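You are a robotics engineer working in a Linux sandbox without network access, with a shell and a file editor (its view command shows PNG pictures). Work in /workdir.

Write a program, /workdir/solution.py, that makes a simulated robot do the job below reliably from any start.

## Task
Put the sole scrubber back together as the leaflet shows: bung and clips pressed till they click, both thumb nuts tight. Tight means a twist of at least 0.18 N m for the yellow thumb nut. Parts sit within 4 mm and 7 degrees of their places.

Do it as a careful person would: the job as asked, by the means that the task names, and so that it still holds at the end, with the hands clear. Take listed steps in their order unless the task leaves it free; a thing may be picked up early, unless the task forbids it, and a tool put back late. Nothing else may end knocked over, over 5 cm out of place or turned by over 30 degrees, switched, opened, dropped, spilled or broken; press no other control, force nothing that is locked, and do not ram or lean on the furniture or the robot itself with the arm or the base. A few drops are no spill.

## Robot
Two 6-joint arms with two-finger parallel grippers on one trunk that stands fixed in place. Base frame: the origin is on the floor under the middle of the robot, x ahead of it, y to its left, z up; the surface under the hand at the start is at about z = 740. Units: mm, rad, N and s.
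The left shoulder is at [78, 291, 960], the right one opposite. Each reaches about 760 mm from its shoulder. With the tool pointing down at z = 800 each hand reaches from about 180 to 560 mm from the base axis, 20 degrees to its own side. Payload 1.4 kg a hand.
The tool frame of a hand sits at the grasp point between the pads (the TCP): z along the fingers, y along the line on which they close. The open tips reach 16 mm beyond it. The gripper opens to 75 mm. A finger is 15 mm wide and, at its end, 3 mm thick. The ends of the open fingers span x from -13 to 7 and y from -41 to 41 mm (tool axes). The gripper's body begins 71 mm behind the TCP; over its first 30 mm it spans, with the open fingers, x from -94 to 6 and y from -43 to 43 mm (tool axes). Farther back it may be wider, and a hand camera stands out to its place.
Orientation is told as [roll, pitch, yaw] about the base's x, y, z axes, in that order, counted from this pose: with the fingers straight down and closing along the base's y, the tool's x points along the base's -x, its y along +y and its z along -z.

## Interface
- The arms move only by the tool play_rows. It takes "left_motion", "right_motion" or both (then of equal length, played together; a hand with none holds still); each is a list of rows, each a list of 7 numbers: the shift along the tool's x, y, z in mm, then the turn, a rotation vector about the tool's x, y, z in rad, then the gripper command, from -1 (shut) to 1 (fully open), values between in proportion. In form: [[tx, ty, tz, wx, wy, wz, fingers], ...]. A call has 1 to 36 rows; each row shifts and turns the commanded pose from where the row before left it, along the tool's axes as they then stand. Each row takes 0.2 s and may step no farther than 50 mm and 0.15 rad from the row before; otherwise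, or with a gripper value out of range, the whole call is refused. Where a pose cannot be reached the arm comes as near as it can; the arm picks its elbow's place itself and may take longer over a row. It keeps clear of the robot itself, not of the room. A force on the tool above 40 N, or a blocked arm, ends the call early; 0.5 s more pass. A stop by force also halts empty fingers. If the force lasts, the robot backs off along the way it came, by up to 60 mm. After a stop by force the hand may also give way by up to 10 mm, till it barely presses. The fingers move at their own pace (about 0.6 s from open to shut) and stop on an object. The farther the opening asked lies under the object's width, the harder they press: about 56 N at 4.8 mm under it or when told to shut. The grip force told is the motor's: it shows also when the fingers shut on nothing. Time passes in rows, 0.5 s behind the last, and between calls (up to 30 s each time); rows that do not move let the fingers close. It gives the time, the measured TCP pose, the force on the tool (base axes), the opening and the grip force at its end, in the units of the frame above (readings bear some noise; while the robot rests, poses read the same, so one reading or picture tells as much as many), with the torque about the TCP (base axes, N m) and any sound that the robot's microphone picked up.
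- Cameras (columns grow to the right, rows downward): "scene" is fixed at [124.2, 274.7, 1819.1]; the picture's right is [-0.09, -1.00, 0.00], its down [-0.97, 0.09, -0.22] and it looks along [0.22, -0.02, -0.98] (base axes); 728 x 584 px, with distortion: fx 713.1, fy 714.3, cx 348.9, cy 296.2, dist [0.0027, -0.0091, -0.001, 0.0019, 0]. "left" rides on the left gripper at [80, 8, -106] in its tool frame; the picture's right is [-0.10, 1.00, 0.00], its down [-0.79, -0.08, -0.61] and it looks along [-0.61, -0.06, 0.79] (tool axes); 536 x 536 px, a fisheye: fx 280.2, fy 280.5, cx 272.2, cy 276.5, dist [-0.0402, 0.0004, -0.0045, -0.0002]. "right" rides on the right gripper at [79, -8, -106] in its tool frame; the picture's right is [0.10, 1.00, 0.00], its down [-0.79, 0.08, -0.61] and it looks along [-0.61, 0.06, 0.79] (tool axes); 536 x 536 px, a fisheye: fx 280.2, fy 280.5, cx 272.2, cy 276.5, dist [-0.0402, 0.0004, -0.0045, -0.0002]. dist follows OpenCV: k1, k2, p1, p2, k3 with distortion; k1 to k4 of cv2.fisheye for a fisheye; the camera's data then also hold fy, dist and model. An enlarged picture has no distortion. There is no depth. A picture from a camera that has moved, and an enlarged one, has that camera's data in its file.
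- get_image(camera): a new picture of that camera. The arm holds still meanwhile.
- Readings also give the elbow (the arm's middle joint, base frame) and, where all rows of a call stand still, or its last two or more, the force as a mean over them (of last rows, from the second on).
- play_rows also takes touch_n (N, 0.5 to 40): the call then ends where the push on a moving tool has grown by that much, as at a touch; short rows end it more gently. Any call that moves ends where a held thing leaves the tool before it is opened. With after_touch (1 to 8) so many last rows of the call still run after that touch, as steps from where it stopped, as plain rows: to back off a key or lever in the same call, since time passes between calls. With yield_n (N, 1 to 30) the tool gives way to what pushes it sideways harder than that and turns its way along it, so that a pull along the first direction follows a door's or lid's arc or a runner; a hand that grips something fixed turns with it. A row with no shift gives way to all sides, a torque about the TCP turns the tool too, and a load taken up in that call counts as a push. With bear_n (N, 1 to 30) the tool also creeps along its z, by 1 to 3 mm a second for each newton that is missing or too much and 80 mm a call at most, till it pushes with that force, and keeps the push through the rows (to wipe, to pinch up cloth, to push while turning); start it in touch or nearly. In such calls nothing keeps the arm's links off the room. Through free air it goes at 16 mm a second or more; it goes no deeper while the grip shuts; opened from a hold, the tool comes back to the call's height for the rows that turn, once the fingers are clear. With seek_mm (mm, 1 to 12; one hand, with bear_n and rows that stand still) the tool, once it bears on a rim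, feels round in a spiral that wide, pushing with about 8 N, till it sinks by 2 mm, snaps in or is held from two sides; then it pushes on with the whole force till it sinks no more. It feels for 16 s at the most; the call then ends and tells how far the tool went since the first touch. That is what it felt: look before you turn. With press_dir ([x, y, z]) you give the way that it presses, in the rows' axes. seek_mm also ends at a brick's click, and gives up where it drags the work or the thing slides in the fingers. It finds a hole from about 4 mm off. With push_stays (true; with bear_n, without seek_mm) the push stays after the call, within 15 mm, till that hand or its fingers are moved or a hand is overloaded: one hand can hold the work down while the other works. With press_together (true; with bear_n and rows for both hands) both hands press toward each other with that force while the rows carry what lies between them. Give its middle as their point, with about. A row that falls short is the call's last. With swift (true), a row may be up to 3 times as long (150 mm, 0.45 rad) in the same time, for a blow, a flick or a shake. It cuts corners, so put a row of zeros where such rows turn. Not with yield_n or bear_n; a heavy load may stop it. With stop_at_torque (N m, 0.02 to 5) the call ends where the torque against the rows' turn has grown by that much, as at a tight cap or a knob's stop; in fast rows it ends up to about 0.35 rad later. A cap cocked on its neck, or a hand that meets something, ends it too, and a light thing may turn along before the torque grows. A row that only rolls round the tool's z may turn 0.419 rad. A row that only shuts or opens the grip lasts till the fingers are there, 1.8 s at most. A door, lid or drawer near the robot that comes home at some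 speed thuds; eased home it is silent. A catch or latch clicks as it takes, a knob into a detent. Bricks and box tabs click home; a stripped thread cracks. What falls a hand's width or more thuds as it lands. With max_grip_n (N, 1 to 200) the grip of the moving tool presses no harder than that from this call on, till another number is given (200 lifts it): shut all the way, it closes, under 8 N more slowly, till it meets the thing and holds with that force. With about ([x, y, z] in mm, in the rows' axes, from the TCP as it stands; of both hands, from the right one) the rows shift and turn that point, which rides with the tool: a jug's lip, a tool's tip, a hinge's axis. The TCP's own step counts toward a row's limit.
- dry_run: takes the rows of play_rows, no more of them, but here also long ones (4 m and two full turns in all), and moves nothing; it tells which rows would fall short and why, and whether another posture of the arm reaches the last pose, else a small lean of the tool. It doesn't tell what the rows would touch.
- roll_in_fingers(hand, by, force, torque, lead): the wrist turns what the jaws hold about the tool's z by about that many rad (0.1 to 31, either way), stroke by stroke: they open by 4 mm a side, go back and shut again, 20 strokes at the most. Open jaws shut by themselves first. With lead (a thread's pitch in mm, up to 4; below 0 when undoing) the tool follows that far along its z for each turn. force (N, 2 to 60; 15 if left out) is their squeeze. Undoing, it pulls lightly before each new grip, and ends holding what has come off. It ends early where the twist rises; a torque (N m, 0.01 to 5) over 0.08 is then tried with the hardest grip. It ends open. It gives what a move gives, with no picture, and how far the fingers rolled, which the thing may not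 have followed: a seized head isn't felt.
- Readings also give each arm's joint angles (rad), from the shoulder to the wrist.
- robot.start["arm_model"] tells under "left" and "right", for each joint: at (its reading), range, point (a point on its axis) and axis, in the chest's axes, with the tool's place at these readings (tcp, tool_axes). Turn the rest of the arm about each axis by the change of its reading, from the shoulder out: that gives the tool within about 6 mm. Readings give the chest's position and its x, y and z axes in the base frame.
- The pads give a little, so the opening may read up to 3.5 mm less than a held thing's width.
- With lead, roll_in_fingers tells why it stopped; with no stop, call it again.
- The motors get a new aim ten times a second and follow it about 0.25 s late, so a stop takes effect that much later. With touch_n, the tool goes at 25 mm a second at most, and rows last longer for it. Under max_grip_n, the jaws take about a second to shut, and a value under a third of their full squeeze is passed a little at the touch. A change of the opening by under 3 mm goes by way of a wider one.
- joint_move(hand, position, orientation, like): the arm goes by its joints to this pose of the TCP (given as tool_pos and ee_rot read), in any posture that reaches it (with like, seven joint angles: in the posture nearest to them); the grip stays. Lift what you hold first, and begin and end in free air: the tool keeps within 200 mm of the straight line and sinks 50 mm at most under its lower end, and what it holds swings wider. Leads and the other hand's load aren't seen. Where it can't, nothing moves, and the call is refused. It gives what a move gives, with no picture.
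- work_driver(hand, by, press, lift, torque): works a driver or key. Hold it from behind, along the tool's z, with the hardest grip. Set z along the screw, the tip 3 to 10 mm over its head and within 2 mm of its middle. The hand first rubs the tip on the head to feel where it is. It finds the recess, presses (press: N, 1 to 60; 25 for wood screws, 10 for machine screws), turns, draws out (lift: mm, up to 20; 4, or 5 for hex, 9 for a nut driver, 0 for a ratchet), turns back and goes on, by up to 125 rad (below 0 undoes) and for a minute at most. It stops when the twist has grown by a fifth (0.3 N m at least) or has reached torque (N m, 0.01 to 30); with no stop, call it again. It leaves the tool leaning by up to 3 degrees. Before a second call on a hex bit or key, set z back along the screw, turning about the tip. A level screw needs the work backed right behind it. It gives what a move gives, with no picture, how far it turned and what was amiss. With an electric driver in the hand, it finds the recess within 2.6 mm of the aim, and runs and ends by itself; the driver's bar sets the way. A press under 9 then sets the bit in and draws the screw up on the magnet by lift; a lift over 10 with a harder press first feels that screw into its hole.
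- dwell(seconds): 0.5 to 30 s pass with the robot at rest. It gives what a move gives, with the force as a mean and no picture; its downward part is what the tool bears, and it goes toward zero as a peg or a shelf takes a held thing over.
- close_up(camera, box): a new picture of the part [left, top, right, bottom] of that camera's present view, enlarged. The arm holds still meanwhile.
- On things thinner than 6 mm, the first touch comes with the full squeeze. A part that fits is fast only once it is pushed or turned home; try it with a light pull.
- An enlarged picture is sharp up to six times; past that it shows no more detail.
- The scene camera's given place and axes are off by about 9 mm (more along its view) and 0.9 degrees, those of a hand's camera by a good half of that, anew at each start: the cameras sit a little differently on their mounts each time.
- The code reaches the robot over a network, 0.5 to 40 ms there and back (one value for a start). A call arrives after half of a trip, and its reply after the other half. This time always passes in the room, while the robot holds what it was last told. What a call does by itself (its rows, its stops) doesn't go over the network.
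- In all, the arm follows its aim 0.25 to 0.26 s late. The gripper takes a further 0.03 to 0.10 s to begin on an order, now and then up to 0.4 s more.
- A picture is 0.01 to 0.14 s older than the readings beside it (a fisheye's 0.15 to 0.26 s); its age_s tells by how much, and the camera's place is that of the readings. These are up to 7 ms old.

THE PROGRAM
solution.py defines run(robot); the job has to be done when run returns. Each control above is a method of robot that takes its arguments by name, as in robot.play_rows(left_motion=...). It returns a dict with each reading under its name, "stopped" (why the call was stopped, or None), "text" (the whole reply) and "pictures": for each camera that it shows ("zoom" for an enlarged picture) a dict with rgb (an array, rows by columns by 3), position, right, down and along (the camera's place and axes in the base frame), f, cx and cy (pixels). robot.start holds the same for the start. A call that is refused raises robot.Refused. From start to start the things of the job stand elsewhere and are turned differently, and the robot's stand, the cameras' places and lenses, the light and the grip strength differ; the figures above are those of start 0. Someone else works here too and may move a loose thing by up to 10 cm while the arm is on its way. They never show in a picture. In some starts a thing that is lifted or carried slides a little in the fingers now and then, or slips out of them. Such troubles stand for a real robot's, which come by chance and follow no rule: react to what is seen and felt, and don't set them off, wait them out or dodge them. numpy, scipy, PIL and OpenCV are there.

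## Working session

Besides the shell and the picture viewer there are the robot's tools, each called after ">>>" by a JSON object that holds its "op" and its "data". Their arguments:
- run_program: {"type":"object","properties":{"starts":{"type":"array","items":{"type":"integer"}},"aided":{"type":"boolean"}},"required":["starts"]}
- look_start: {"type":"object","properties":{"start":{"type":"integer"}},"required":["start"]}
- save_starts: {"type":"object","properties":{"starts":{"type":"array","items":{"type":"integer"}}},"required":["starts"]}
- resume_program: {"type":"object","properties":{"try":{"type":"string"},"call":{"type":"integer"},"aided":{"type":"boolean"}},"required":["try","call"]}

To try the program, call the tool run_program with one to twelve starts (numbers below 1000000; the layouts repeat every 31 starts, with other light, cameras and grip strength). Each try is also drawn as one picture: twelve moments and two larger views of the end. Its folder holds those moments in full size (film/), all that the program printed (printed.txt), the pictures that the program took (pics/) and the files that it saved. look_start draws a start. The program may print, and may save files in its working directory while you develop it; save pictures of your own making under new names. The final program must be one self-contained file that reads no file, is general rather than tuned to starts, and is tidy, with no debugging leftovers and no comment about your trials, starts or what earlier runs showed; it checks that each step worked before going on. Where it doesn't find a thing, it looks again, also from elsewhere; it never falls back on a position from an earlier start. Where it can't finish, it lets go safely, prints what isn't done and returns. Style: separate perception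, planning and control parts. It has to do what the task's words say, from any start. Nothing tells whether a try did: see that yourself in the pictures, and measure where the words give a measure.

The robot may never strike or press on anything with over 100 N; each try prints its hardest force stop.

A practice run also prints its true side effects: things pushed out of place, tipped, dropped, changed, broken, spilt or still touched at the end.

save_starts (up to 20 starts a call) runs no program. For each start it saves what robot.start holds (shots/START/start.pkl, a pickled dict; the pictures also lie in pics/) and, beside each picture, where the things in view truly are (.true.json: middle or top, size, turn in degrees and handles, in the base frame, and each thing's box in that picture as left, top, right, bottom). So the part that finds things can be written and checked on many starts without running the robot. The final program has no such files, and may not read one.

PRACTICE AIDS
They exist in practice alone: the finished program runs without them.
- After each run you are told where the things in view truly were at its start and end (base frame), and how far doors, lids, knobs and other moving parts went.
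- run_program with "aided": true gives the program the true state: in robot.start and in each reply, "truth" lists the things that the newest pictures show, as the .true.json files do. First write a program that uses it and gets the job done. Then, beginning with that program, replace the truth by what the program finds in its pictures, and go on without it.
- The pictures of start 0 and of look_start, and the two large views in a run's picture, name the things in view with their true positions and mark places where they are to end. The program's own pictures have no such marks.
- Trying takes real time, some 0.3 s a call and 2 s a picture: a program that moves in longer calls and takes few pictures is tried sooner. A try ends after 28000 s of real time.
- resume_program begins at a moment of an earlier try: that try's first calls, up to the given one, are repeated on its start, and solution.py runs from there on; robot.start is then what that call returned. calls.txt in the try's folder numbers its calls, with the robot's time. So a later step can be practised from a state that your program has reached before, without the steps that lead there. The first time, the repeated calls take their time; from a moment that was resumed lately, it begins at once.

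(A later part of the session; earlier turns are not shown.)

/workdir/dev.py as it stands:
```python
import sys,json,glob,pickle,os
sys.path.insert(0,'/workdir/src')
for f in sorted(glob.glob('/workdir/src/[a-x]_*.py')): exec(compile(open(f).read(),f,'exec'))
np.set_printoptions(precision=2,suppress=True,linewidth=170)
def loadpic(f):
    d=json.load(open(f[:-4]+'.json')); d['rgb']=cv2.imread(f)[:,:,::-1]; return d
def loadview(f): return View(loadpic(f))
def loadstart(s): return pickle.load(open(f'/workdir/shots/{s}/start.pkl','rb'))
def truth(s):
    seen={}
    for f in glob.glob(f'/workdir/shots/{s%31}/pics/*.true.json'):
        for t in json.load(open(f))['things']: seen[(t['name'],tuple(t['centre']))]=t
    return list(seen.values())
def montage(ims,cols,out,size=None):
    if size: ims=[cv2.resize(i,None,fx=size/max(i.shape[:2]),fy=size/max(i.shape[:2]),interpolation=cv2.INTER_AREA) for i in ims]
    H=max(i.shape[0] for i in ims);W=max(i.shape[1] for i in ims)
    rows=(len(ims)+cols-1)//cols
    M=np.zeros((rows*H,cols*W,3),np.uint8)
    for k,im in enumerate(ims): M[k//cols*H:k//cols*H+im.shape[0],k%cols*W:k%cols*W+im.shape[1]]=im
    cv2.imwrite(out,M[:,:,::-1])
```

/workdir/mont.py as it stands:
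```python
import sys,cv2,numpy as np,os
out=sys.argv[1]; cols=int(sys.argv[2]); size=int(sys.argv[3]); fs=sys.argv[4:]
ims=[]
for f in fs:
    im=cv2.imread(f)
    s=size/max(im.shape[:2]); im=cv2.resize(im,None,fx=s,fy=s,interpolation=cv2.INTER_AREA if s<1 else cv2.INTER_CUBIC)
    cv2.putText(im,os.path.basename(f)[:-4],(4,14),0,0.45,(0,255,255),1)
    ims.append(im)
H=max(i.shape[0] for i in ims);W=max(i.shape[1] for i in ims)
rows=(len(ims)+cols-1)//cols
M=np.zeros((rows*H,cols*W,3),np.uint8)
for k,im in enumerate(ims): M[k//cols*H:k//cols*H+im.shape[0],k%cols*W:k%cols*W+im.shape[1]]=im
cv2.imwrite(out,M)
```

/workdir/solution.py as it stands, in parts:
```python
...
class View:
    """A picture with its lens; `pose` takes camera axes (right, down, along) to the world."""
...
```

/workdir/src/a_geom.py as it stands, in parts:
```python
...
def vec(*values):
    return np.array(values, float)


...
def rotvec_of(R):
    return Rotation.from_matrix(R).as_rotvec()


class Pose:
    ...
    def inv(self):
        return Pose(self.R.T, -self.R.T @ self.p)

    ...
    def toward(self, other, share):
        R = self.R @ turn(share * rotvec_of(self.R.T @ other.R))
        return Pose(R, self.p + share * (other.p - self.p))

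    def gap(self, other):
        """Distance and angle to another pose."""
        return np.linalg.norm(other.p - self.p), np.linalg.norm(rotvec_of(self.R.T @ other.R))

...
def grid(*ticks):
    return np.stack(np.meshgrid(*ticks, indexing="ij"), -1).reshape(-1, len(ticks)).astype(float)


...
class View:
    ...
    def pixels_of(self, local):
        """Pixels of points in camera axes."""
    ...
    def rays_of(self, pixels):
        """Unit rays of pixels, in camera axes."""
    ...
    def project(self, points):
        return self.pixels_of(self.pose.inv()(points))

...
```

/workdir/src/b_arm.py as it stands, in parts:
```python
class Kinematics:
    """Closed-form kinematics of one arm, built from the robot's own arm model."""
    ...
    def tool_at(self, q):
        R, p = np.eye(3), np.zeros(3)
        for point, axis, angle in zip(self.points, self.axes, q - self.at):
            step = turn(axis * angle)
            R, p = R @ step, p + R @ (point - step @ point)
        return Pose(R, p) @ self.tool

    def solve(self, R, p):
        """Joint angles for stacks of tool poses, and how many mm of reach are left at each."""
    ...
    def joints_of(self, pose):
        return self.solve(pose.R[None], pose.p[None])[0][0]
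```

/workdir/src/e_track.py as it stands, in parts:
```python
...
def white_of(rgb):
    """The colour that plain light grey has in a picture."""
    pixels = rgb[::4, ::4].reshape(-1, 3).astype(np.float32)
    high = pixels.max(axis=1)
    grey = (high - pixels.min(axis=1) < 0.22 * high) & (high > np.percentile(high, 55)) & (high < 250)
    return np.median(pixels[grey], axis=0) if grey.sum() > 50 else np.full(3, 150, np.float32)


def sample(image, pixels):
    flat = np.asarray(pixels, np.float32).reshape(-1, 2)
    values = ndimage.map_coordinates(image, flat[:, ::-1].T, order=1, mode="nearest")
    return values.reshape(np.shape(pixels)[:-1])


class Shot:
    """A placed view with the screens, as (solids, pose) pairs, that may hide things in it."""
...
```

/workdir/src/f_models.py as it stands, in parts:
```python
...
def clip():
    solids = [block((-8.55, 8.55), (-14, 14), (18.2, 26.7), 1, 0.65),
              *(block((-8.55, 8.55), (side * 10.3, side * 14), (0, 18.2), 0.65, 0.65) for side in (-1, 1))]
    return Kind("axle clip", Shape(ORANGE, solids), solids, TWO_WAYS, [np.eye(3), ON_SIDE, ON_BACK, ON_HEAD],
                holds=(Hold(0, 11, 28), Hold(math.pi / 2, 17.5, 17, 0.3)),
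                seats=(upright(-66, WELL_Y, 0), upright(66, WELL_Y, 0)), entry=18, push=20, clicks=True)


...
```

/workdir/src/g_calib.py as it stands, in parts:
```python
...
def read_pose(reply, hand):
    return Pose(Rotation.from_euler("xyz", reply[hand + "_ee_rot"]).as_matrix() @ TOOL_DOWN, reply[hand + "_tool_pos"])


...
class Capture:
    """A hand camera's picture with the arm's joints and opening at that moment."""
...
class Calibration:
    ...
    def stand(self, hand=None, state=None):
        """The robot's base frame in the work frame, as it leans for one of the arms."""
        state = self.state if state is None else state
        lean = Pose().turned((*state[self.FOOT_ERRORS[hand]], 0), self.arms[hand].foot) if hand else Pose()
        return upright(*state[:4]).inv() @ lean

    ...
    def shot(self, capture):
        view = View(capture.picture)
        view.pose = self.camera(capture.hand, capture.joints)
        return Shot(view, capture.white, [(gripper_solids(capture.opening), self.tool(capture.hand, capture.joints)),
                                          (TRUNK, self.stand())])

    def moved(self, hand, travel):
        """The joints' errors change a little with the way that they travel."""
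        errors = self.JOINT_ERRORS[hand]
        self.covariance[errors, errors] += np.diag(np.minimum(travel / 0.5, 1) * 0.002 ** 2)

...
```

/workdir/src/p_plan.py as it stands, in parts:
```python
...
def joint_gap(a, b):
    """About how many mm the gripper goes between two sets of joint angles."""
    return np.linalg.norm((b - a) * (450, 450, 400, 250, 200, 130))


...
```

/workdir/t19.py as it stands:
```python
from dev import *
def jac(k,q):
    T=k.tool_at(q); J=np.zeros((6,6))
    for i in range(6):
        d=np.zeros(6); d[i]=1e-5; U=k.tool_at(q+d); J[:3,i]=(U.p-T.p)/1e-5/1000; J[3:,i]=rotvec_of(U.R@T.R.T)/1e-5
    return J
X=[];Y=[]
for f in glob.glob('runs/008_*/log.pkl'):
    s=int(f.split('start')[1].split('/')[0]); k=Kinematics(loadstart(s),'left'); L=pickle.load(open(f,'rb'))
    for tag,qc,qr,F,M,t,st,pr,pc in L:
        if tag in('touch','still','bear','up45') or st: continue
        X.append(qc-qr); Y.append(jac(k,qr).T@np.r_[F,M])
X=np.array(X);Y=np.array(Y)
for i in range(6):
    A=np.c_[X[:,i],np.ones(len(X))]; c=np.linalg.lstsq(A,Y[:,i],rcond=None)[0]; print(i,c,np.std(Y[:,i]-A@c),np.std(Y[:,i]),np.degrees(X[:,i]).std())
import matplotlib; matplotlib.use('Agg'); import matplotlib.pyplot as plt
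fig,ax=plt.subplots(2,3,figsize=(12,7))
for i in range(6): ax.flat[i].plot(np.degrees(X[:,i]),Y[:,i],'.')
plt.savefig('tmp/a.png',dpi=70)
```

```bash
cd /workdir; cat >> t19.py <<'E'
E
sed -i '/^import matplotlib/,$d' t19.py; cat >> t19.py <<'E'
for f in glob.glob('runs/008_*/log.pkl'):
    s=int(f.split('start')[1].split('/')[0]); k=Kinematics(loadstart(s),'left'); L=pickle.load(open(f,'rb'))
    for tag,qc,qr,F,M,t,st,pr,pc in L[56:]:
        print(tag,np.degrees(qc-qr),'tau',jac(k,qr).T@np.r_[F,M],'F',np.array(F),np.array(M),'dp',pr-pc, st)
    print(jac(k,L[62][2])[2])
E
python3 t19.py | tail -n +7; cat runs/008_start10/printed.txt | head -40 | cut -c1-400
```

```text
go [ 0.51  0.37  0.69 -0.51  0.6   0.65] tau [-0.42 -0.2  -0.15  0.03  0.22 -0.09] F [0.8 1.4 0.9] [-0.01  0.06 -0.03] dp [ 3.9 -0.7  3.9] None
775 [ 0.51  0.37  0.69 -0.87  0.67  0.75] tau [ 0.14 -0.32 -0.27 -0.02 -0.1   0.  ] F [ 0.  -0.5  1.2] [ 0.    0.03 -0.02] dp [ 2.7 -0.2  3.8] None
768 [ 0.42  0.12  0.94 -0.77  0.6   0.66] tau [-0.2  -0.09 -0.23 -0.08  0.1  -0.04] F [0.9 0.4 0.2] [ 0.01  0.08 -0.02] dp [ 4.  -1.2  3.3] None
762 [ 0.37  0.25  0.73 -0.68  0.6   0.61] tau [-0.28 -0.36 -0.26 -0.    0.16 -0.06] F [0.6 0.9 1.4] [ 0.01  0.02 -0.02] dp [ 3.2 -1.1  3.2] None
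756 [ 0.3   0.23  0.56 -0.5   0.59  0.54] tau [-0.22 -0.22  0.25  0.32  0.1  -0.07] F [-0.6  1.3  1.9] [-0.01  0.05 -0.02] dp [ 2.6 -1.2  2.6] None
750 [ 0.35  0.8   0.76 -1.37  0.64  0.58] tau [-0.17 -1.93 -0.76  0.31  0.02 -0.02] F [-0.7  1.   8.4] [0.   0.   0.02] dp [ 2.6 -1.1  5.7] None
744 [ 0.32  1.98  0.93 -2.73  0.64  0.55] tau [-0.49 -2.9  -1.01  0.58  0.15 -0.06] F [-1.   2.4 13. ] [0.   0.02 0.04] dp [ 2.5 -1.2 11.5] None
738 [ 0.3   3.18  1.08 -4.08  0.64  0.54] tau [-0.24 -3.73 -0.82  1.09 -0.03 -0.07] F [-3.2  2.6 17.8] [-0.01  0.    0.03] dp [ 2.5 -1.3 17.3] None
732 [ 0.3   4.35  1.3  -5.54  0.61  0.53] tau [-0.55 -5.31 -1.28  1.48  0.08 -0.17] F [-3.8  4.3 25.1] [-0.02  0.03  0.01] dp [ 2.6 -1.3 23.1] None
726 [ 0.24  5.12  1.38 -6.8   0.55  0.5 ] tau [-0.27 -6.74 -1.74  1.78 -0.15 -0.08] F [-5.1  3.6 31.6] [0.   0.01 0.07] dp [ 1.3 -0.8 26.8] None
720 [ 0.28  6.05  1.78 -8.62  0.6   0.51] tau [-0.38 -7.94 -1.95  2.2  -0.16 -0.11] F [-6.   4.5 37.4] [-0.02  0.02  0.08] dp [ 0.8 -0.5 32.1] None
714 [  0.42   7.78   2.47 -12.01   0.43   0.82] tau [-0.15 -0.25 -0.    0.14  0.08 -0.03] F [-0.1  0.7  1.4] [0.   0.02 0.  ] dp [-0.5  1.7 42. ] stopped in row 2 (left hand): the force on the tool passed its limit at 44 N (the readings are from after the stop); the commanded pose is now the measured one
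708 [  0.4    9.09   2.49 -12.5    0.34   0.85] tau [-0.22 -1.93 -0.55  0.51  0.02 -0.04] F [-1.1  1.4  8.9] [-0.02  0.03  0.02] dp [ 3.   0.2 47.8] None
714 [  0.4    7.79   2.53 -11.23   0.34   0.85] tau [-0.03 -0.67  0.02  0.34  0.01 -0.04] F [-1.   0.7  3.6] [ 0.01  0.   -0.01] dp [ 3.   0.2 42. ] None
720 [ 0.44  6.51  2.52 -9.95  0.34  0.89] tau [ 0.09 -0.21 -0.38 -0.24 -0.07  0.02] F [ 0.5 -0.6  0. ] [-0.04 -0.05 -0.01] dp [ 3.1  0.4 36.2] None
732 [  0.55   5.92   2.44 -10.24   0.44   0.95] tau [-0.    0.65  0.56  0.07  0.05 -0.04] F [-0.5  0.4 -2.3] [-0.01 -0.05 -0.03] dp [-1.8  3.1 33.8] None
744 [  0.53   5.61   2.91 -10.16   0.44   0.94] tau [-0.16  0.56  0.49  0.01  0.09 -0.04] F [-0.2  0.8 -2.2] [-0.07 -0.06 -0.01] dp [-0.6  2.4 34.1] None
756 [  0.52   4.91   3.65 -10.42   0.36   0.92] tau [ 0.09  0.69  0.62  0.06 -0.01  0.03] F [-0.7 -0.1 -2.5] [ 0.01 -0.05  0.02] dp [ 0.   2.3 33.6] None
768 [  0.62   4.52   4.07 -10.39   0.47   1.02] tau [-0.17  0.17  0.25  0.1   0.11 -0.04] F [-0.1  0.8 -0.4] [-0.01  0.   -0.01] dp [ 0.5  2.3 33.7] None
780 [  0.61   4.08   4.32 -10.3    0.39   1.  ] tau [-0.01  0.58  0.53  0.03  0.04  0.04] F [-0.4  0.1 -2.2] [ 0.01 -0.04  0.04] dp [ 0.   2.7 33.1] None
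touch [ 0.72 -5.66  2.95  2.15  0.43  0.96] tau [ 0.24  0.14  0.48  0.33 -0.15  0.07] F [-1.5 -0.4  0.5] [0.03 0.03 0.06] dp [ 12.6  -3.  -17.6] None
still [ 0.74 -5.67  2.94  2.18  0.43  0.98] tau [ 0.19 -0.48 -0.25  0.05 -0.16  0.07] F [-0.4 -0.7  1.9] [0.   0.02 0.04] dp [ 12.6  -2.9 -17.7] None
bear [ 0.93 -7.33  3.19  3.29  0.74  1.21] tau [ 0.09 -4.61 -0.77  1.56 -0.27 -0.01] F [-5.1  2.  21.5] [ 0.   -0.01  0.08] dp [ 13.4  -3.  -24.9] None
still [ 0.93 -7.33  3.19  3.29  0.74  1.21] tau [ 0.04 -4.5  -0.82  1.48 -0.2  -0.01] F [-4.7  2.  20.9] [ 0.04 -0.01  0.08] dp [ 13.4  -3.  -24.9] None
up45 [ 0.71 -2.93  3.07 -1.29  0.77  1.26] tau [ 0.22 -0.11 -0.71 -0.53 -0.13  0.02] F [ 1.5 -1.5 -1.1] [-0.03 -0.02 -0.05] dp [ 7.9 -1.6 -4.1] None
[ 0.   -0.26 -0.15  0.01 -0.01  0.  ]
go [ 0.39  0.77  0.31 -0.37  0.39  0.43] tau [ 0.27 -0.18 -0.19 -0.03 -0.17  0.03] F [-0.1 -0.9  0.6] [-0.01  0.03 -0.01] dp [3.1 0.  4.8] None
775 [ 0.31  0.71  0.26 -0.49  0.41  0.33] tau [ 0.26 -0.27  0.18  0.3  -0.16 -0.01] F [-1.3 -0.3  1.8] [ 0.    0.03 -0.02] dp [ 2.1 -0.2  4.3] None
768 [ 0.28  0.59  0.36 -0.58  0.45  0.3 ] tau [-0.22 -0.21  0.5   0.53  0.08 -0.14] F [-1.4  1.7  2.2] [-0.04  0.06 -0.07] dp [ 2.1 -0.5  4. ] None
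762 [ 0.26  0.61  0.4  -0.54  0.41  0.29] tau [-0.31 -0.29 -0.29 -0.08  0.15 -0.07] F [0.8 0.9 0.8] [-0.02  0.02 -0.03] dp [ 2.7 -0.7  4.2] None
756 [ 0.33  0.51  0.55 -0.56  0.47  0.35] tau [ 0.11 -0.38 -0.45 -0.13 -0.1   0.01] F [ 0.6 -0.6  1. ] [-0.01  0.06 -0.02] dp [ 3.5 -0.8  4.1] None
750 [ 0.3   0.93  0.54 -1.    0.41  0.32] tau [-0.07 -1.66 -0.76  0.15 -0.02 -0.04] F [-0.4  0.5  6.3] [-0.02 -0.01 -0.02] dp [ 3.2 -0.7  6.1] None
744 [ 0.29  2.01  0.69 -2.22  0.41  0.31] tau [ 0.16 -2.3  -0.39  0.76 -0.17 -0.02] F [-2.7  0.6 10.4] [0.01 0.04 0.  ] dp [ 3.1 -0.7 11.8] None
738 [ 0.28  3.12  0.77 -3.42  0.41  0.3 ] tau [-0.33 -3.56 -0.94  0.9   0.06 -0.12] F [-2.5  2.4 15.3] [-0.01  0.04 -0.02] dp [ 2.9 -0.7 17.5] None
732 [ 0.29  4.17  0.96 -4.77  0.45  0.31] tau [-0.19 -4.98 -1.02  1.48 -0.07 -0.12] F [-4.7  2.8 22. ] [-0.01  0.04 -0.01] dp [ 2.8 -0.7 23.2] None
726 [ 0.19  5.1   1.34 -6.32  0.29  0.2 ] tau [-0.56 -6.57 -1.94  1.53  0.09 -0.15] F [-4.   3.8 27.7] [0.01 0.09 0.01] dp [ 2.9 -0.9 28.8] None
720 [ 0.23  5.92  1.63 -7.85  0.34  0.21] tau [ 0.05 -7.5  -2.11  1.83 -0.27 -0.1 ] F [-5.6  2.3 31.8] [0.02 0.08 0.  ] dp [ 2.3 -0.6 33.7] None
714 [ 0.24  6.65  1.81 -9.23  0.37  0.31] tau [-0.36 -8.21 -2.24  2.07 -0.05 -0.14] F [-5.6  3.7 35. ] [0.05 0.08 0.03] dp [ 1.2 -0.1 37.8] None
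708 [  0.6    8.33   2.46 -12.8   -0.25   0.66] tau [-0.29 -0.34 -0.03  0.12  0.13 -0.05] F [-0.1  1.1  1.5] [-0.03 -0.02  0.  ] dp [-0.4  4.8 48.2] stopped in row 2 (left hand): the force on the tool passed its limit at 42 N (the readings are from after the stop); the commanded pose is now the measured one
714 [  0.6    7.16   2.5  -11.15  -0.2    0.74] tau [-0.42 -0.13 -0.15 -0.05  0.26 -0.09] F [0.8 1.3 0.3] [ 0.02  0.   -0.03] dp [ 1.6  3.9 42.4] None
720 [  0.6    6.43   2.48 -10.72  -0.2    0.72] tau [-0.14  0.34  0.11 -0.1   0.12 -0.03] F [ 0.4  0.4 -1.5] [ 0.01 -0.03 -0.01] dp [ 0.   4.5 38.9] None
732 [  0.48   6.23   2.55 -10.59  -0.21   0.61] tau [ 0.09  0.4   0.35  0.03  0.   -0.01] F [-0.5 -0.1 -1.4] [ 0.02 -0.07 -0.01] dp [-1.4  4.4 38.4] None
744 [  0.44   5.71   3.08 -10.72  -0.18   0.56] tau [-0.29  0.38  0.19 -0.03  0.21 -0.02] F [ 0.5  0.8 -1.4] [0.05 0.01 0.02] dp [-1.4  4.  37.8] None
756 [  0.49   5.27   3.66 -10.86  -0.17   0.61] tau [-0.19  0.26  0.08 -0.08  0.15 -0.02] F [ 0.5  0.5 -1.1] [ 0.03 -0.01  0.  ] dp [-0.7  4.  37.9] None
768 [  0.47   4.88   4.21 -10.88  -0.16   0.6 ] tau [-0.09  0.5   0.41  0.03  0.13 -0.05] F [-0.1  0.5 -1.7] [ 0.04 -0.03 -0.03] dp [ 0.2  3.5 38.2] None
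780 [  0.47   4.36   4.8  -10.95  -0.16   0.6 ] tau [ 0.12  0.33  0.26 -0.03  0.02  0.01] F [-0.3 -0.3 -1.3] [ 0.05 -0.08  0.  ] dp [ 0.9  3.2 38.2] None
touch [ 0.74 -4.48  3.53  0.36 -0.1   0.58] tau [-0.27 -0.11 -0.02  0.08  0.15  0.01] F [0.2 0.7 0.6] [0.04 0.04 0.05] dp [ 13.8  -0.7 -11.7] None
still [ 0.73 -4.46  3.5   0.37 -0.1   0.58] tau [-0.06 -0.26 -0.04  0.09  0.05  0.03] F [-0.3  0.2  1.1] [ 0.03 -0.02  0.04] dp [ 13.7  -0.7 -11.7] None
bear [ 1.04 -7.39  4.12  1.99  0.5   1.08] tau [-0.03 -4.71 -0.94  1.49 -0.12 -0.03] F [-4.5  1.8 19.9] [0.04 0.04 0.06] dp [ 15.   -0.9 -25. ] None
still [ 1.04 -7.39  4.12  1.99  0.5   1.08] tau [ 0.1  -4.72 -1.03  1.41 -0.22 -0.03] F [-4.4  1.4 19.7] [0.   0.04 0.03] dp [ 15.   -0.9 -25. ] None
up45 [ 0.85 -3.64  3.68 -0.83  0.48  1.03] tau [-0.07 -0.04 -0.71 -0.55  0.05  0.02] F [ 2.1 -0.6 -1.3] [ 0.   -0.01 -0.01] dp [12.3 -0.9 -6.8] None
[ 0.   -0.28 -0.16  0.01 -0.01  0.  ]
STOP stopped in row 2 (left hand): the force on the tool passed its limit at 42 N (the readings are from after the stop); the commanded pose is now the measured one
time_s: 67.9
left_tool_pos: [343.8, 179.3, 768.3]
left_ee_rot: [0.007, -0.141, 0.002]
left_force: [0.2, 0.7, 0.6]
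left_moment: [0.04, 0.04, 0.05]
left_opening: 0.0
left_grasp_force: 0.0
left_joint angles: [0.382, 0.482, 0.0, 2.133, 0.398, 1.63, 0.379]
left_elbow: [192.1, 247.0, 1194.1]
right_tool_pos: [199.8, -449.0, 999.4]
right_ee_rot: [0.0, 0.01, -0.591]
right_force: [0.5, 0.0, -0.3]
right_moment: [0.01, -0.02, -0.04]
right_opening: 75.0
right_grasp_force: 0.0
right_joint angles: [-0.775, -0.082, 0.0, 1.829, 1.407, 1.573, -0.185]
right_elbow: [58.8, -298.8, 1223.1]
left joints allow a turn about the tool's z of: [2.618, -1.745]
chest position: [-0.0, -0.1, 959.9]
chest axes: [[1.0, 0.0, 0.0], [0.0, 1.0, 0.0], [0.0, 0.0, 1.0]]
stops so far: 1, the hardest at 42 N
time_s: 71.5
left_tool_pos: [345.0, 179.1, 755.0]
left_ee_rot: [0.003, -0.126, -0.002]
left_force: [-4.5, 1.8, 19.9]
left_mean force: [-3.14, 1.26, 13.45]
left_moment: [0.04, 0.04, 0.06]
left_opening: 0.0
left_grasp_force: 0.1
left_joint angles: [0.377, 0.534, 0.0, 2.119, 0.374, 1.621, 0.372]
left_elbow: [203.9, 242.9, 1187.0]
right_tool_pos: [199.8, -449.0, 999.5]
right_ee_rot: [0.0, 0.01, -0.591]
right_force: [-0.3, 0.3, 0.4]
right_mean force: [0.07, 0.09, 0.16]
right_moment: [-0.01, 0.03, -0.03]
right_opening: 75.0
right_grasp_force: 0.1
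right_joint angles: [-0.775, -0.082, 0.0, 1.829, 1.40
```

```bash
cd /workdir; cat > t20.py <<'E'
from dev import *
D=pickle.load(open('runs/007_start4/log.pkl','rb'))
print(D['start'].keys())
for l in D['log'][4:14]:
    p=l['pic']; v=View(p); print(l['tag'],p['rgb'].shape,{k:p[k] for k in p if k!='rgb'})
print(D['log'][5]['r'])
E
python3 t20.py | cut -c1-1500; cat runs/007_start4/pics/018_zoom.json; sed -n '/^def run/,$p' runs/007_start4/solution.py | head -40
```

```text
dict_keys(['stopped', 'text', 'time_s', 'left_tool_pos', 'left_ee_rot', 'left_force', 'left_moment', 'left_opening', 'left_grasp_force', 'left_joint angles', 'left_elbow', 'right_tool_pos', 'right_ee_rot', 'right_force', 'right_moment', 'right_opening', 'right_grasp_force', 'right_joint angles', 'right_elbow', 'chest position', 'chest axes', 'pictures', 'arm_model'])
bung (536, 536, 3) {'position': array([365.2, 352. , 946.1]), 'right': array([-0.05,  1.  ,  0.01]), 'down': array([0.78, 0.04, 0.62]), 'along': array([ 0.62,  0.04, -0.78]), 'f': 280.2, 'cx': 272.2, 'cy': 276.5, 'fy': 280.5, 'dist': array([-0.04,  0.  , -0.  , -0.  ]), 'model': 'fisheye', 'age_s': 0.18}
bung_z (536, 536, 3) {'position': array([365.2, 352. , 946.1]), 'right': array([-0.05,  1.  ,  0.01]), 'down': array([0.78, 0.04, 0.62]), 'along': array([ 0.62,  0.04, -0.78]), 'f': 1109.7, 'cx': 311.9, 'cy': 978.2, 'age_s': 0.187}
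bung (536, 536, 3) {'position': array([369.7, 251.7, 926.8]), 'right': array([-0.98,  0.22,  0.01]), 'down': array([0.15, 0.63, 0.76]), 'along': array([ 0.16,  0.74, -0.65]), 'f': 280.2, 'cx': 272.2, 'cy': 276.5, 'fy': 280.5, 'dist': array([-0.04,  0.  , -0.  , -0.  ]), 'model': 'fisheye', 'age_s': 0.185}
bung_z (536, 536, 3) {'position': array([369.7, 251.7, 926.8]), 'right': array([-0.98,  0.22,  0.01]), 'down': array([0.15, 0.63, 0.76]), 'along': array([ 0.16,  0.74, -0.65]), 'f': 1435.7, 'cx': 258.7, 'cy': 771.6, 'age_s': 0.168}
bung (536, 536, 3) {'position': array([357.3, 443.8, 926.7]), 'right': array([0.94, 0.33, 0.03]), 'down': array([ 0.19, -0.63,  0.76]), 'along': array([ 0.27, -0.71, -0.65]), 'f': 280.2, 'cx': 272.2, 'cy': 276.5, 'fy': 280.5, 'dist': array([-0.04,  0.  , -0.  , -0.  ]), 'model': 'fisheye', 'age_s': 0.168}
bung_z (536, 536, 3) {'position': array([357.3, 443.8, 926.7]), 'right': array([0.94, 0.33, 0.03]), 'down': array([ 0.19, -0.63,  0.76]), 'along': array([ 0.27, -0.71, -0.65]), 'f': 1437.6, 'cx': 323.5, 'cy': 759.3, 'age_s': 0.174}
bung (536, 536, 3) {'position': array([232.8, 334.7, 898.2]), 'right': array([-0.05,  1.  ,  0.04]), 'down': array([ 0.44, -0.01,  0.9 ]), 'along': array([ 0.89,  0.07, -0.44]), 'f': 280.2, 'cx': 272.2, 'cy': 276.5, 'fy': 280.5, 'dist': array([-0.04,  0.  , -0.  , -0.  ]), 'model': 'fisheye', 'age_s': 0.172}
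bung_z (536, 536, 3) {'position': array([232.8, 334.8, 898.2]), 'right': array([-0.05,  1.  ,  0.04]), 'down': array([ 0.44, -0.01,  0.9 ]), 'along': array([ 0.89,  0.07, -0.44]), 'f': 1502.4, 'cx': 268.9, 'cy': 692.5, 'age_s': 0.189}
sieve (536, 536, 3) {'position': array([235.5, 347.3, 942.8]), 'right': array([-0.12,  0.99, -0.  ]), 'down': array([0.78, 0.1 , 0.62]), 'along': array([ 0.62,  0.07, -0.78]), 'f': 280.2, 'cx': 272.2, 'cy': 276.5, 'fy': 280.5, 'dist': array([-0.04,  0.  , -0.  , -0.  ]), 'model': 'fisheye', 'age_s': 0.162}
sieve_z (536, 536, 3) {'position': array([235.5, 347.2, 942.8]), 'right': array([-0.12,  0.99, -0.  ]), 'down': array([0.78, 0.1 , 0.62]), 'along': array([ 0.62,  0.07, -0.78]), 'f': 475.3, 'cx': 290.5, 'cy': 642.6, 'age_s': 0.179}
{'stopped': None, 'text': "time_s: 22.9\nleft_tool_pos: [445.8, 357.0, 841.0]\nleft_ee_rot: [0.005, -0.012, 0.15]\nleft_force: [-0.7, -0.5, 1.1]\nleft_mean force: [0.03, -0.2, 0.87]\nleft_moment: [0.0, 0.01, 0.02]\nleft_opening: 75.1\nleft_grasp_force: 0.1\nleft_joint angles: [-0.145, 0.707, 0.0, 1.422, 1.0, 1.576, 0.005]\nleft_elbow: [249.1, 328.1, 1161.1]\nright_tool_pos: [169.1, -559.1, 1001.2]\nright_ee_rot: [-0.003, -0.003, -1.098]\nright_force: [-1.5, 2.4, 0.3]\nright_mean force: [-0.59, 1.74, -1.07]\nright_moment: [0.04, -0.01, 0.01]\nright_opening: 75.1\nright_grasp_force: 0.1\nright_joint angles: [-1.161, 0.202, 0.0, 1.517, 1.419, 1.574, -0.063]\nright_elbow: [89.1, -366.9, 1219.1]\nleft joints allow a turn about the tool's z of: [2.094, -2.094]\nchest position: [0.2, 0.1, 959.9]\nchest axes: [[1.0, 0.0, 0.0], [0.0, 1.0, 0.0], [0.0, 0.0, 1.0]]", 'time_s': 22.9, 'left_tool_pos': [445.8, 357.0, 841.0], 'left_ee_rot': [0.005, -0.012, 0.15], 'left_force': [-0.7, -0.5, 1.1], 'left_mean force': [0.03, -0.2,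 0.87], 'left_moment': [0.0, 0.01, 0.02], 'left_opening': 75.1, 'left_grasp_force': 0.1, 'left_joint angles': [-0.145, 0.707, 0.0, 1.422, 1.0, 1.576, 0.005], 'left_elbow': [249.1, 328.1, 1161.1], 'right_tool_pos': [169.1, -559.1, 1001.2], 'right_ee_rot': [-0.003, -0.003, -1.098], 'right_force': [-1.5, 2.4, 0.3], 'right_mean force': [-0.59, 1.74, -1.07], 'right_moment': [0.04, -0.01, 0.01], 'right_opening': 75.1, 'right_grasp_force': 0.1, 'right_joint angles': [-1.161, 0.
{"position": [365.2, 352.0, 946.1], "right": [-0.0532, 0.9986, 0.0068], "down": [0.7826, 0.0375, 0.6213], "along": [0.6202, 0.0384, -0.7835], "f": 1109.7, "cx": 311.9, "cy": 978.2, "age_s": 0.187}def run(robot):
    x=X(robot); t0=time.time()
    x.go('right',tool_pose(vec(170,-560,1000),-1.1,0))
    h='left'; k=x.k[h]
    v=View(robot.start['pictures']['scene'])
    def best(cands):
        cands=list(cands); s=k.slack(np.array([c.R for c in cands]),np.array([c.p for c in cands])); return cands[int(np.argmax(np.minimum(s,30)))],s.max()
    p=vec(370,330,990); ray=unit(p+vec(0,0,70)-v.pose.p)
    for axis in 'yx':
        c=[]
        for sg in (1,-1):
            z=unit(-UP+ray*(ray@UP)); a=ray*sg
            c.append(Pose(np.array([np.cross(a,z),a,z] if axis=='y' else [a,np.cross(z,a),z]).T,p))
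        T,s=best(c); print(axis,s)
        for g in (1,-1):
            x.g[h]=g; x.go(h,T,hold=5); x.zoom('scene',v,T(vec(0,0,-90)),125,'grip')
    x.g[h]=1
    x.go(h,tool_pose(vec(330,250,1000),0,0))
    for name,c,half in (('bung',(389,349,760),45),('sieve',(260,345,748),90),('roller',(469,357,771),110),('nut',(286,-40,748),45),('clip',(396,-204,753),45),('bottle',(334,-127,782),80),('brush',(587,-86,767),60),('bear',(400,150,815),45)):
        c=vec(*c); h='left' if c[1]>0 else 'right'; k=x.k[h]
        if name=='nut': x.go('left',tool_pose(vec(330,250,1000),0,0)); x.go('left',tool_pose(vec(170,560,1000),1.1,0)); x.go(h,tool_pose(vec(330,-250,1000),0,0))
        if name=='bear': x.go('right',tool_pose(vec(330,-250,1000),0,0)); x.go('right',tool_pose(vec(170,-560,1000),-1.1,0)); x.go(h,tool_pose(vec(330,250,1000),0,0))
        az=math.atan2(*(c-k.foot)[1::-1])
        for dy,tilt,back in ((0,0.,-55),(1.3,0.2,0),(-1.3,0.2,0),(0,.45,40)):
            d=vec(math.cos(az+dy),math.sin(az+dy),0)
            T=tool_pose(vec(c[0],c[1],(905 if name in('brush','bear') else 860 if c[1]<0 else 835))-d*back,az+dy,tilt)
            if k.slack(T.R[None],T.p[None])[0]<2: print('skip',name,dy,tilt); continue
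            x.go(h,Pose(x.cmd[h].R,vec(*x.cmd[h].p[:2],920)),hold=0); x.go(h,Pose(T.R,vec(*T.p[:2],920)),hold=0)
            x.go(h,T); v=x.shot(h,name); x.zoom(h,v,c,half,name+'_z')
    x.save(); print(time.time()-t0)
```

```bash
cd /workdir; python3 mont.py tmp/a.png 3 560 shots/{2,15,17,22,26,13}/pics/*scene.png; python3 - <<'E'
import pickle,numpy as np
B=pickle.load(open('tmp/bases.pkl','rb'))
for s in range(31):
    d=pickle.load(open(f'shots/{s}/start.pkl','rb')); b=B[s]
    print(s,round(b[0]),round(b[1]),round(np.degrees(b[2])),d['left_tool_pos'],d['right_tool_pos'],np.round(d['pictures']['scene']['position']))
E
```

```text
0 452 192 -92 [289.9, 168.4, 1021.7] [264.6, -63.9, 1022.6] [ 124.  275. 1819.]
1 376 47 -93 [307.3, 298.6, 1021.1] [317.5, -232.9, 1022.0] [-405.  689. 1782.]
2 358 447 -42 [304.9, 421.4, 1022.0] [397.5, -302.9, 884.8] [-165.   62. 2245.]
3 484 36 -87 [256.1, 91.9, 1022.9] [276.6, -185.7, 1021.6] [ 134.  291. 1855.]
4 396 56 -89 [302.5, 140.9, 1022.3] [299.8, -153.2, 1023.5] [ -57. 1262. 1368.]
5 472 200 -90 [315.4, 235.3, 1021.5] [261.1, -76.0, 1022.4] [  89.  270. 1895.]
6 480 316 -89 [271.2, 345.4, 1021.0] [397.1, -302.2, 884.9] [  53.  979. 1613.]
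7 505 177 -92 [282.7, 175.2, 1021.5] [397.4, -299.9, 885.2] [  26.  133. 1879.]
8 468 -20 -90 [253.3, 102.3, 1022.0] [296.2, -150.7, 1022.0] [ 216.  811. 1445.]
9 412 64 -87 [291.4, 165.0, 1021.8] [266.2, -56.7, 1021.8] [ -45.  282. 2146.]
10 524 84 -92 [221.3, 498.6, 1019.8] [293.5, -414.9, 1020.9] [ 136. -167. 1854.]
11 476 4 -89 [250.5, 106.3, 1022.3] [252.1, -471.5, 1018.8] [ -26.  135. 2230.]
12 404 192 -90 [308.1, 247.2, 1022.1] [397.5, -300.0, 885.0] [  19.  886. 1494.]
13 456 312 -92 [262.9, 351.0, 1021.0] [394.2, -301.0, 885.3] [-207.  241. 2276.]
14 520 44 -90 [258.2, 87.1, 1022.5] [231.3, -492.4, 1022.1] [ 135.  -22. 1903.]
15 448 -308 -135 [305.6, 297.9, 1020.2] [268.7, -287.8, 1021.0] [ 249.  141. 1839.]
16 400 324 -89 [256.0, 299.3, 1020.5] [394.5, -302.2, 885.1] [  34.  183. 1954.]
17 532 -92 -135 [276.9, 440.8, 1020.8] [243.8, -479.0, 1019.9] [ 400.  651. 1731.]
18 532 28 -90 [247.0, 113.9, 1022.1] [291.6, -159.7, 1021.8] [ 254.  820. 1521.]
19 472 -112 -92 [305.6, 299.8, 1020.6] [301.9, -252.7, 1021.8] [ -14. -189. 2165.]
20 376 156 -90 [279.3, 277.0, 1021.0] [397.7, -297.5, 885.2] [  19.   23. 1475.]
21 408 140 -95 [307.1, 245.8, 1021.6] [398.1, -301.0, 885.3] [ -61.  308. 2130.]
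22 468 -108 -133 [305.5, 297.8, 1021.0] [308.6, -244.9, 1022.1] [ 214.  152. 1836.]
23 477 -36 -89 [305.8, 300.0, 1021.3] [229.1, -498.1, 1022.1] [ -383. -1009.  2115.]
24 460 96 -90 [250.0, 109.1, 1021.9] [300.7, -146.9, 1022.0] [ 157.  196. 1848.]
25 504 60 -92 [282.2, 181.1, 1021.5] [259.9, -80.3, 1022.8] [ 103.  901. 1277.]
26 464 -336 -136 [305.1, 298.9, 1020.7] [272.6, -327.8, 1021.2] [  63. -212. 1877.]
27 444 216 -94 [314.0, 240.7, 1021.8] [397.2, -303.3, 884.7] [  30.  245. 1879.]
28 524 152 -90 [290.3, 163.2, 1022.3] [265.6, -457.8, 1020.8] [  99.  -37. 1946.]
29 432 108 -89 [262.8, 70.6, 1022.8] [296.8, -150.2, 1022.2] [ 177.  902. 1402.]
30 416 -48 -84 [267.9, 56.1, 1021.3] [280.9, -179.7, 1021.5] [-378.  998. 2104.]
```

View /workdir/tmp/a.png

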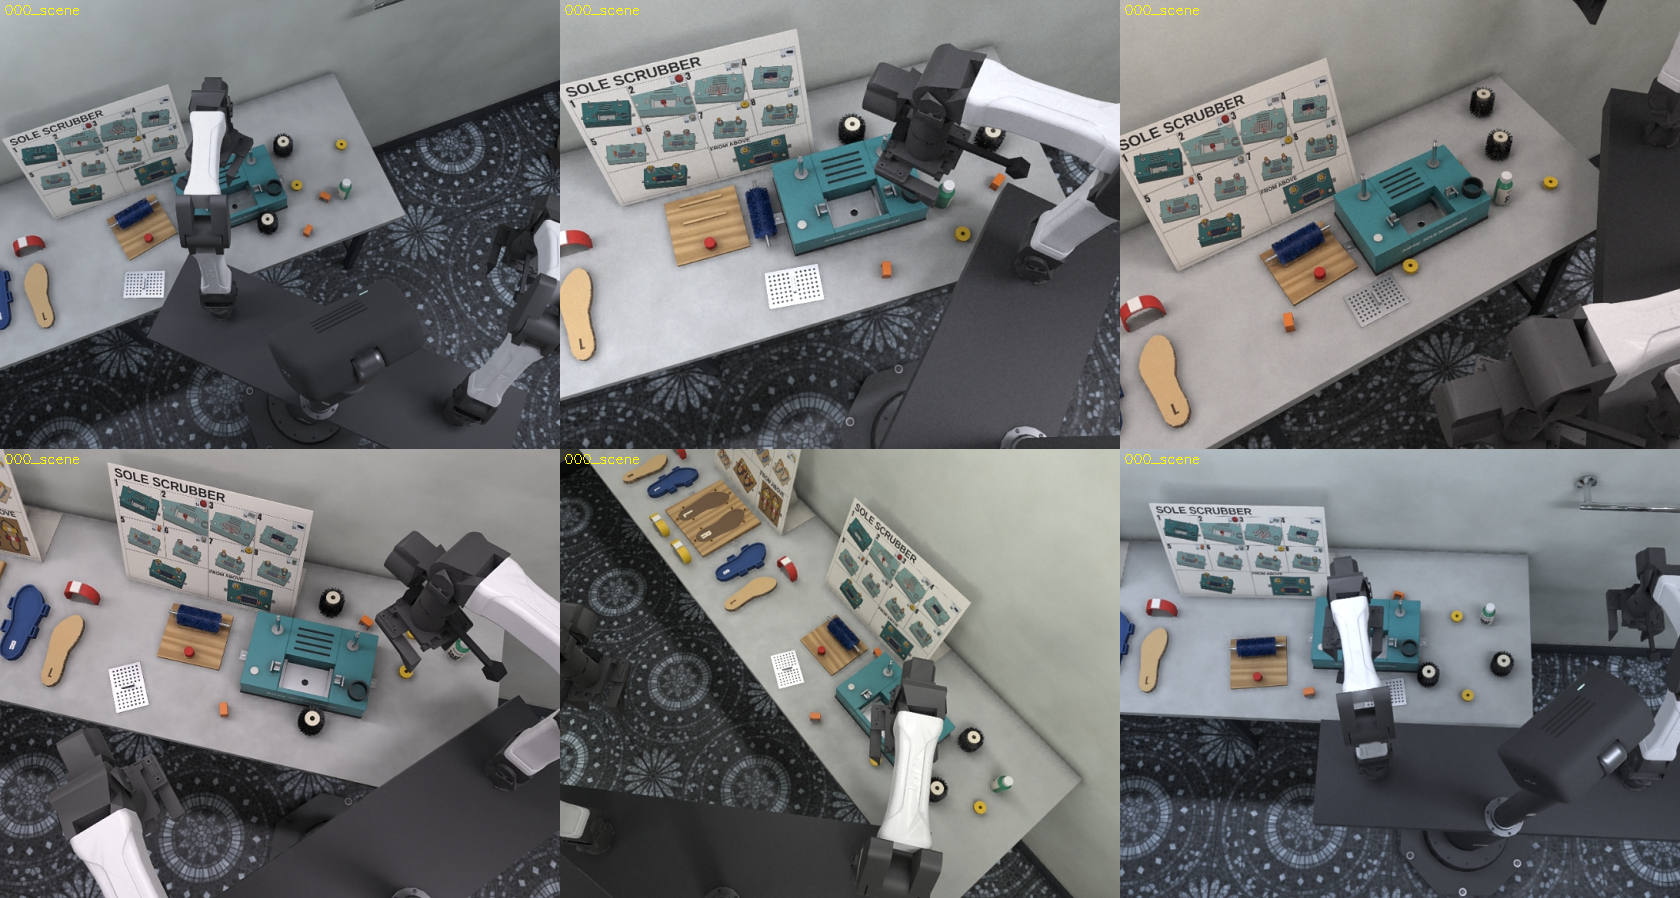

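```bash
cd /workdir
cat > src/r_control.py <<'E'


# =============================================================================
# Control: arms and cameras
# =============================================================================

STIFFNESS = vec(80, 80, 80, 11, 11, 11)
FRICTION = np.radians([0.45, 0.85, 0.6, 0.5, 0.52, 0.45])
BACKLASH = np.radians([0.14, 0.04, 0, 0, 0.07, 0.05])
STICKING = np.radians([0.06, 0.15, 0.15, 0.05, 0.05, 0.1])
ROWS_PER_CALL = 36
NO_LOAD = np.zeros(6)


class Stopped(Exception):
    """The robot ended a move early."""


class Arm:
    """One soft arm. Its commands lead the joints by what friction and any wanted push take."""

    def __init__(self, robot, hand, calibration):
        self.robot, self.hand, self.calibration = robot, hand, calibration
        self.kinematics = calibration.arms[hand]
        self.command = read_pose(robot.start, hand)
        self.joints = self.kinematics.joints_of(self.command)
        self.aim, self.sense, self.bend = self.joints.copy(), np.zeros(6), np.zeros(6)
        self.leads = np.stack([-FRICTION, FRICTION])
        self.opening = self.asked = robot.start[hand + "_opening"]
        self.heard = ""

    @property
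    def tool(self):
        return self.calibration.tool(self.hand, self.joints)

    def joints_for(self, tools):
        return self.calibration.solve(self.hand, tools)[0]

    def slopes(self, joints, point):
        """How a point of the tool (mm) and the tool's turn (rad) change with each joint."""
        tool = self.calibration.tool(self.hand, joints)
        others = [self.calibration.tool(self.hand, joints + step) for step in np.eye(6) * 1e-4]
        return np.array([[*(other(point) - tool(point)), *rotvec_of(other.R @ tool.R.T)] for other in others]).T / 1e-4

    def bend_for(self, point, force, torque=(0, 0, 0)):
        """How far the command must lead the joints for a point of the tool to exert a force and a torque."""
        return self.slopes(self.joints, point).T @ np.concatenate([np.divide(force, 1000), torque]) / STIFFNESS

    def lead(self):
        return self.leads.mean(axis=0) + self.sense * (self.leads[1] - self.leads[0]) / 2

    def row_to(self, joints):
        """The rows that bring the command to some joint angles."""
        start, goal = self.command, self.kinematics.tool_at(np.clip(joints, *(self.kinematics.limits + (0.004, -0.004)).T))
        distance, angle = start.gap(goal)
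        count = max(math.ceil(distance / 49), math.ceil(angle / 0.147), 1)
        rows = []
        for share in np.arange(1, count + 1) / count:
            pose = start.toward(goal, share)
            step, self.command = self.command.inv() @ pose, pose
            rows.append([*map(float, step.p), *map(float, rotvec_of(step.R)), self.fingers()])
        return rows

    def fingers(self):
        return float(np.clip(2 * self.asked / WIDE_OPEN - 1, -1, 1))

    def still(self, count):
        return [[0.0] * 6 + [self.fingers()]] * count

    def rows_along(self, path, bend=NO_LOAD):
        """The rows that take the joints through a path, while the bend changes evenly to a new one."""
        rows = []
        for joints, share in zip(path, np.arange(1, len(path) + 1) / len(path)):
            self.sense = np.clip(self.sense + (joints - self.aim) / 0.0004, -1, 1)
            self.aim = joints
            rows += self.row_to(joints + self.lead() + self.bend + share * (bend - self.bend))
        self.bend = bend
        return rows

    def play(self, rows, **options):
        for first in range(0, len(rows), ROWS_PER_CALL):
            reply = self.robot.play_rows(**{self.hand + "_motion": rows[first:first + ROWS_PER_CALL]}, **options)
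            self.take_in(reply)
            if reply["stopped"]:
                self.command, self.aim = read_pose(reply, self.hand), self.joints
                self.sense, self.bend = np.zeros(6), NO_LOAD
                raise Stopped(reply["stopped"])

    def take_in(self, reply):
        read = self.kinematics.joints_of(read_pose(reply, self.hand))
        before, self.joints = self.joints, np.clip(self.joints, read - BACKLASH, read + BACKLASH)
        self.calibration.moved(self.hand, np.abs(self.joints - before))
        self.opening = reply[self.hand + "_opening"]
        self.heard += reply.get("sound") or ""
        self.reply = reply  #DEV

    def swing(self, way, pace=40.0):
        """Goes through free air by way of some joint angles, at up to `pace` mm a row."""
        way = np.array([self.aim, *way])
        marks = np.cumsum([0, *map(joint_gap, way, way[1:])])
        ramp = np.arange(1, 200)
        count = next(n for n in ramp if np.minimum(np.minimum(ramp[:n], ramp[:n][::-1]) / 3, 1).sum() * pace >= marks[-1])
        steps = np.minimum(np.minimum(ramp[:count], ramp[:count][::-1]) / 3, 1)
        along = np.cumsum(steps) / steps.sum() * marks[-1]
        self.go_freely(np.stack([np.interp(along, marks, column) for column in way.T], 1))

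    def glide(self, tools, pace=10.0):
        """Goes through free air along straight lines between tool poses."""
        self.go_freely(self.line(tools, pace))

    def line(self, tools, pace):
        """Joint angles along straight lines from the present aim through some tool poses."""
        poses = [self.calibration.tool(self.hand, self.aim)]
        for tool in tools:
            start = poses[-1]
            distance, angle = start.gap(tool)
            count = max(math.ceil((distance + 150 * angle) / pace), 1)
            poses += [start.toward(tool, share) for share in np.arange(1, count + 1) / count]
        return self.joints_for(poses[1:])

    def go_freely(self, path):
        """Follows a path without touching anything, and learns how far the command had to lead."""
        driven = np.abs(path[-1] - self.aim) > 1e-4
        self.play(self.rows_along(path) + self.still(1))
        short = np.clip(self.aim - self.joints, -0.03, 0.03) * driven
        self.leads += 0.6 * short * np.stack([self.sense < -0.5, self.sense > 0.5])
        self.leads += 0.15 * short * np.stack([self.sense > 0.5, self.sense < -0.5])

    def settle(self, tool, point, within, tries=5):
        """Brings a point of the tool to where a pose has it, leaving sticky joints alone where others can do it."""
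        weights = vec(1, 1, 0.4, 50, 50, 50)
        for _ in range(tries):
            now = self.tool
            miss = np.concatenate([tool(point) - now(point), rotvec_of(tool.R @ now.R.T)]) * weights
            if np.linalg.norm(miss) < within:
                return
            slopes = self.slopes(self.joints, point) * weights[:, None]
            free = np.abs(np.linalg.lstsq(slopes, miss, rcond=1e-3)[0]) > STICKING
            free[3:5] = True
            step = np.zeros(6)
            step[free] = np.linalg.lstsq(slopes[:, free], miss, rcond=1e-3)[0]
            self.aim = self.joints
            self.sense[~free] = 0
            self.go_freely([self.joints + step])

    def push(self, tool, point, force, pace=3.0, rest=1):
        """Aims for a tool pose while building up a force at a point of the tool."""
        path = self.line([tool], pace)
        bend = self.bend_for(point, force)
        count = math.ceil(joint_gap(bend, self.bend) / 12)
        path = np.vstack([path, np.repeat(path[-1:], max(count - len(path), 0), axis=0)])
        self.play(self.rows_along(path, bend) + self.still(rest))

    def relax(self):
        """Takes all strain out of the arm where it stands."""
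        strain = self.aim + self.bend - self.joints
        self.aim, self.sense, self.bend = self.joints, np.zeros(6), strain
        self.play(self.rows_along([self.joints] * math.ceil(joint_gap(strain, 0) / 15 + 0.01)) + self.still(1))

    def grip(self, opening, force=200):
        self.asked = opening
        self.play(self.still(2), max_grip_n=force)


class Eyes:
    """Takes the cameras' pictures."""

    def __init__(self, robot, calibration):
        self.robot, self.calibration = robot, calibration

    def capture(self, arm, picture=None):
        picture = picture or self.robot.get_image(camera=arm.hand)["pictures"][arm.hand]
        return Capture(arm.hand, arm.joints, arm.opening, picture, white_of(picture["rgb"]))

    def close_up(self, capture, points, margin):
        """An enlarged part of a capture that shows some points."""
        view = self.calibration.shot(capture).view
        pixels = view.project(points)
        half = np.clip(np.ptp(pixels, axis=0).max() / 2 + margin, view.size[0] / 12, view.size[0] / 2)
        middle = np.clip((pixels.min(axis=0) + pixels.max(axis=0)) / 2, half, np.subtract(view.size, half))
        box = [float(value) for value in (*(middle - half), *(middle + half))]
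        picture = self.robot.close_up(camera=capture.hand, box=box)["pictures"]["zoom"]
        zoom = View(picture)
        probes = grid(*(np.arange(8, size - 8, 8) for size in zoom.size))
        wide = view.pixels_of(zoom.rays_of(probes))
        ratio = [sample(zoom.rgb[..., k], probes).mean() / sample(view.rgb[..., k], wide).mean() for k in range(3)]
        return Capture(capture.hand, capture.joints, capture.opening, picture, capture.white * np.float32(ratio))

    def overview(self, picture=None):
        picture = picture or self.robot.get_image(camera="scene")["pictures"]["scene"]
        view = View(picture)
        view.pose = self.calibration.stand() @ view.pose
        return Shot(view, white_of(view.rgb), [(TRUNK, self.calibration.stand())])
E
python3 - <<'E'
import pickle,numpy as np
np.set_printoptions(precision=3,suppress=True,linewidth=150)
d=pickle.load(open('/workdir/shots/0/start.pkl','rb'))
print(d['arm_model']['left'])
E
```

```text
{'at': [0.45152, 0.12741, 0.0, 1.5221, 1.48597, 1.57603, 0.4475], 'range': [[-2.58309, 3.01942], [-1.53589, 2.05949], [0.0, 0.0], [0.03491, 3.05433], [-1.53589, 1.53589], [0.03491, 3.10669], [-2.05949, 2.05949]], 'point': [[60.0, 300.0, -40.9], [78.0, 291.3, 0.0], [78.0, 291.3, 0.0], [108.2, 276.6, 261.9], [332.2, 168.0, 302.4], [368.1, 150.6, 228.6], [332.9, 167.9, 193.1]], 'axis': [[0.0, 0.0, -1.0], [0.4363, 0.8998, 0.0], [0.0, 0.0, 0.0], [0.4363, 0.8998, 0.0], [0.4363, 0.8998, 0.0], [0.8998, -0.4362, 0.006], [-0.0077, -0.0021, 1.0]], 'slides': [False, False, False, False, False, False, False], 'tcp': [289.9, 168.4, 61.8], 'tool_axes': [[-1.0, 0.0039, -0.0077], [0.0039, 1.0, 0.0022], [0.0077, 0.0021, -1.0]]}
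```

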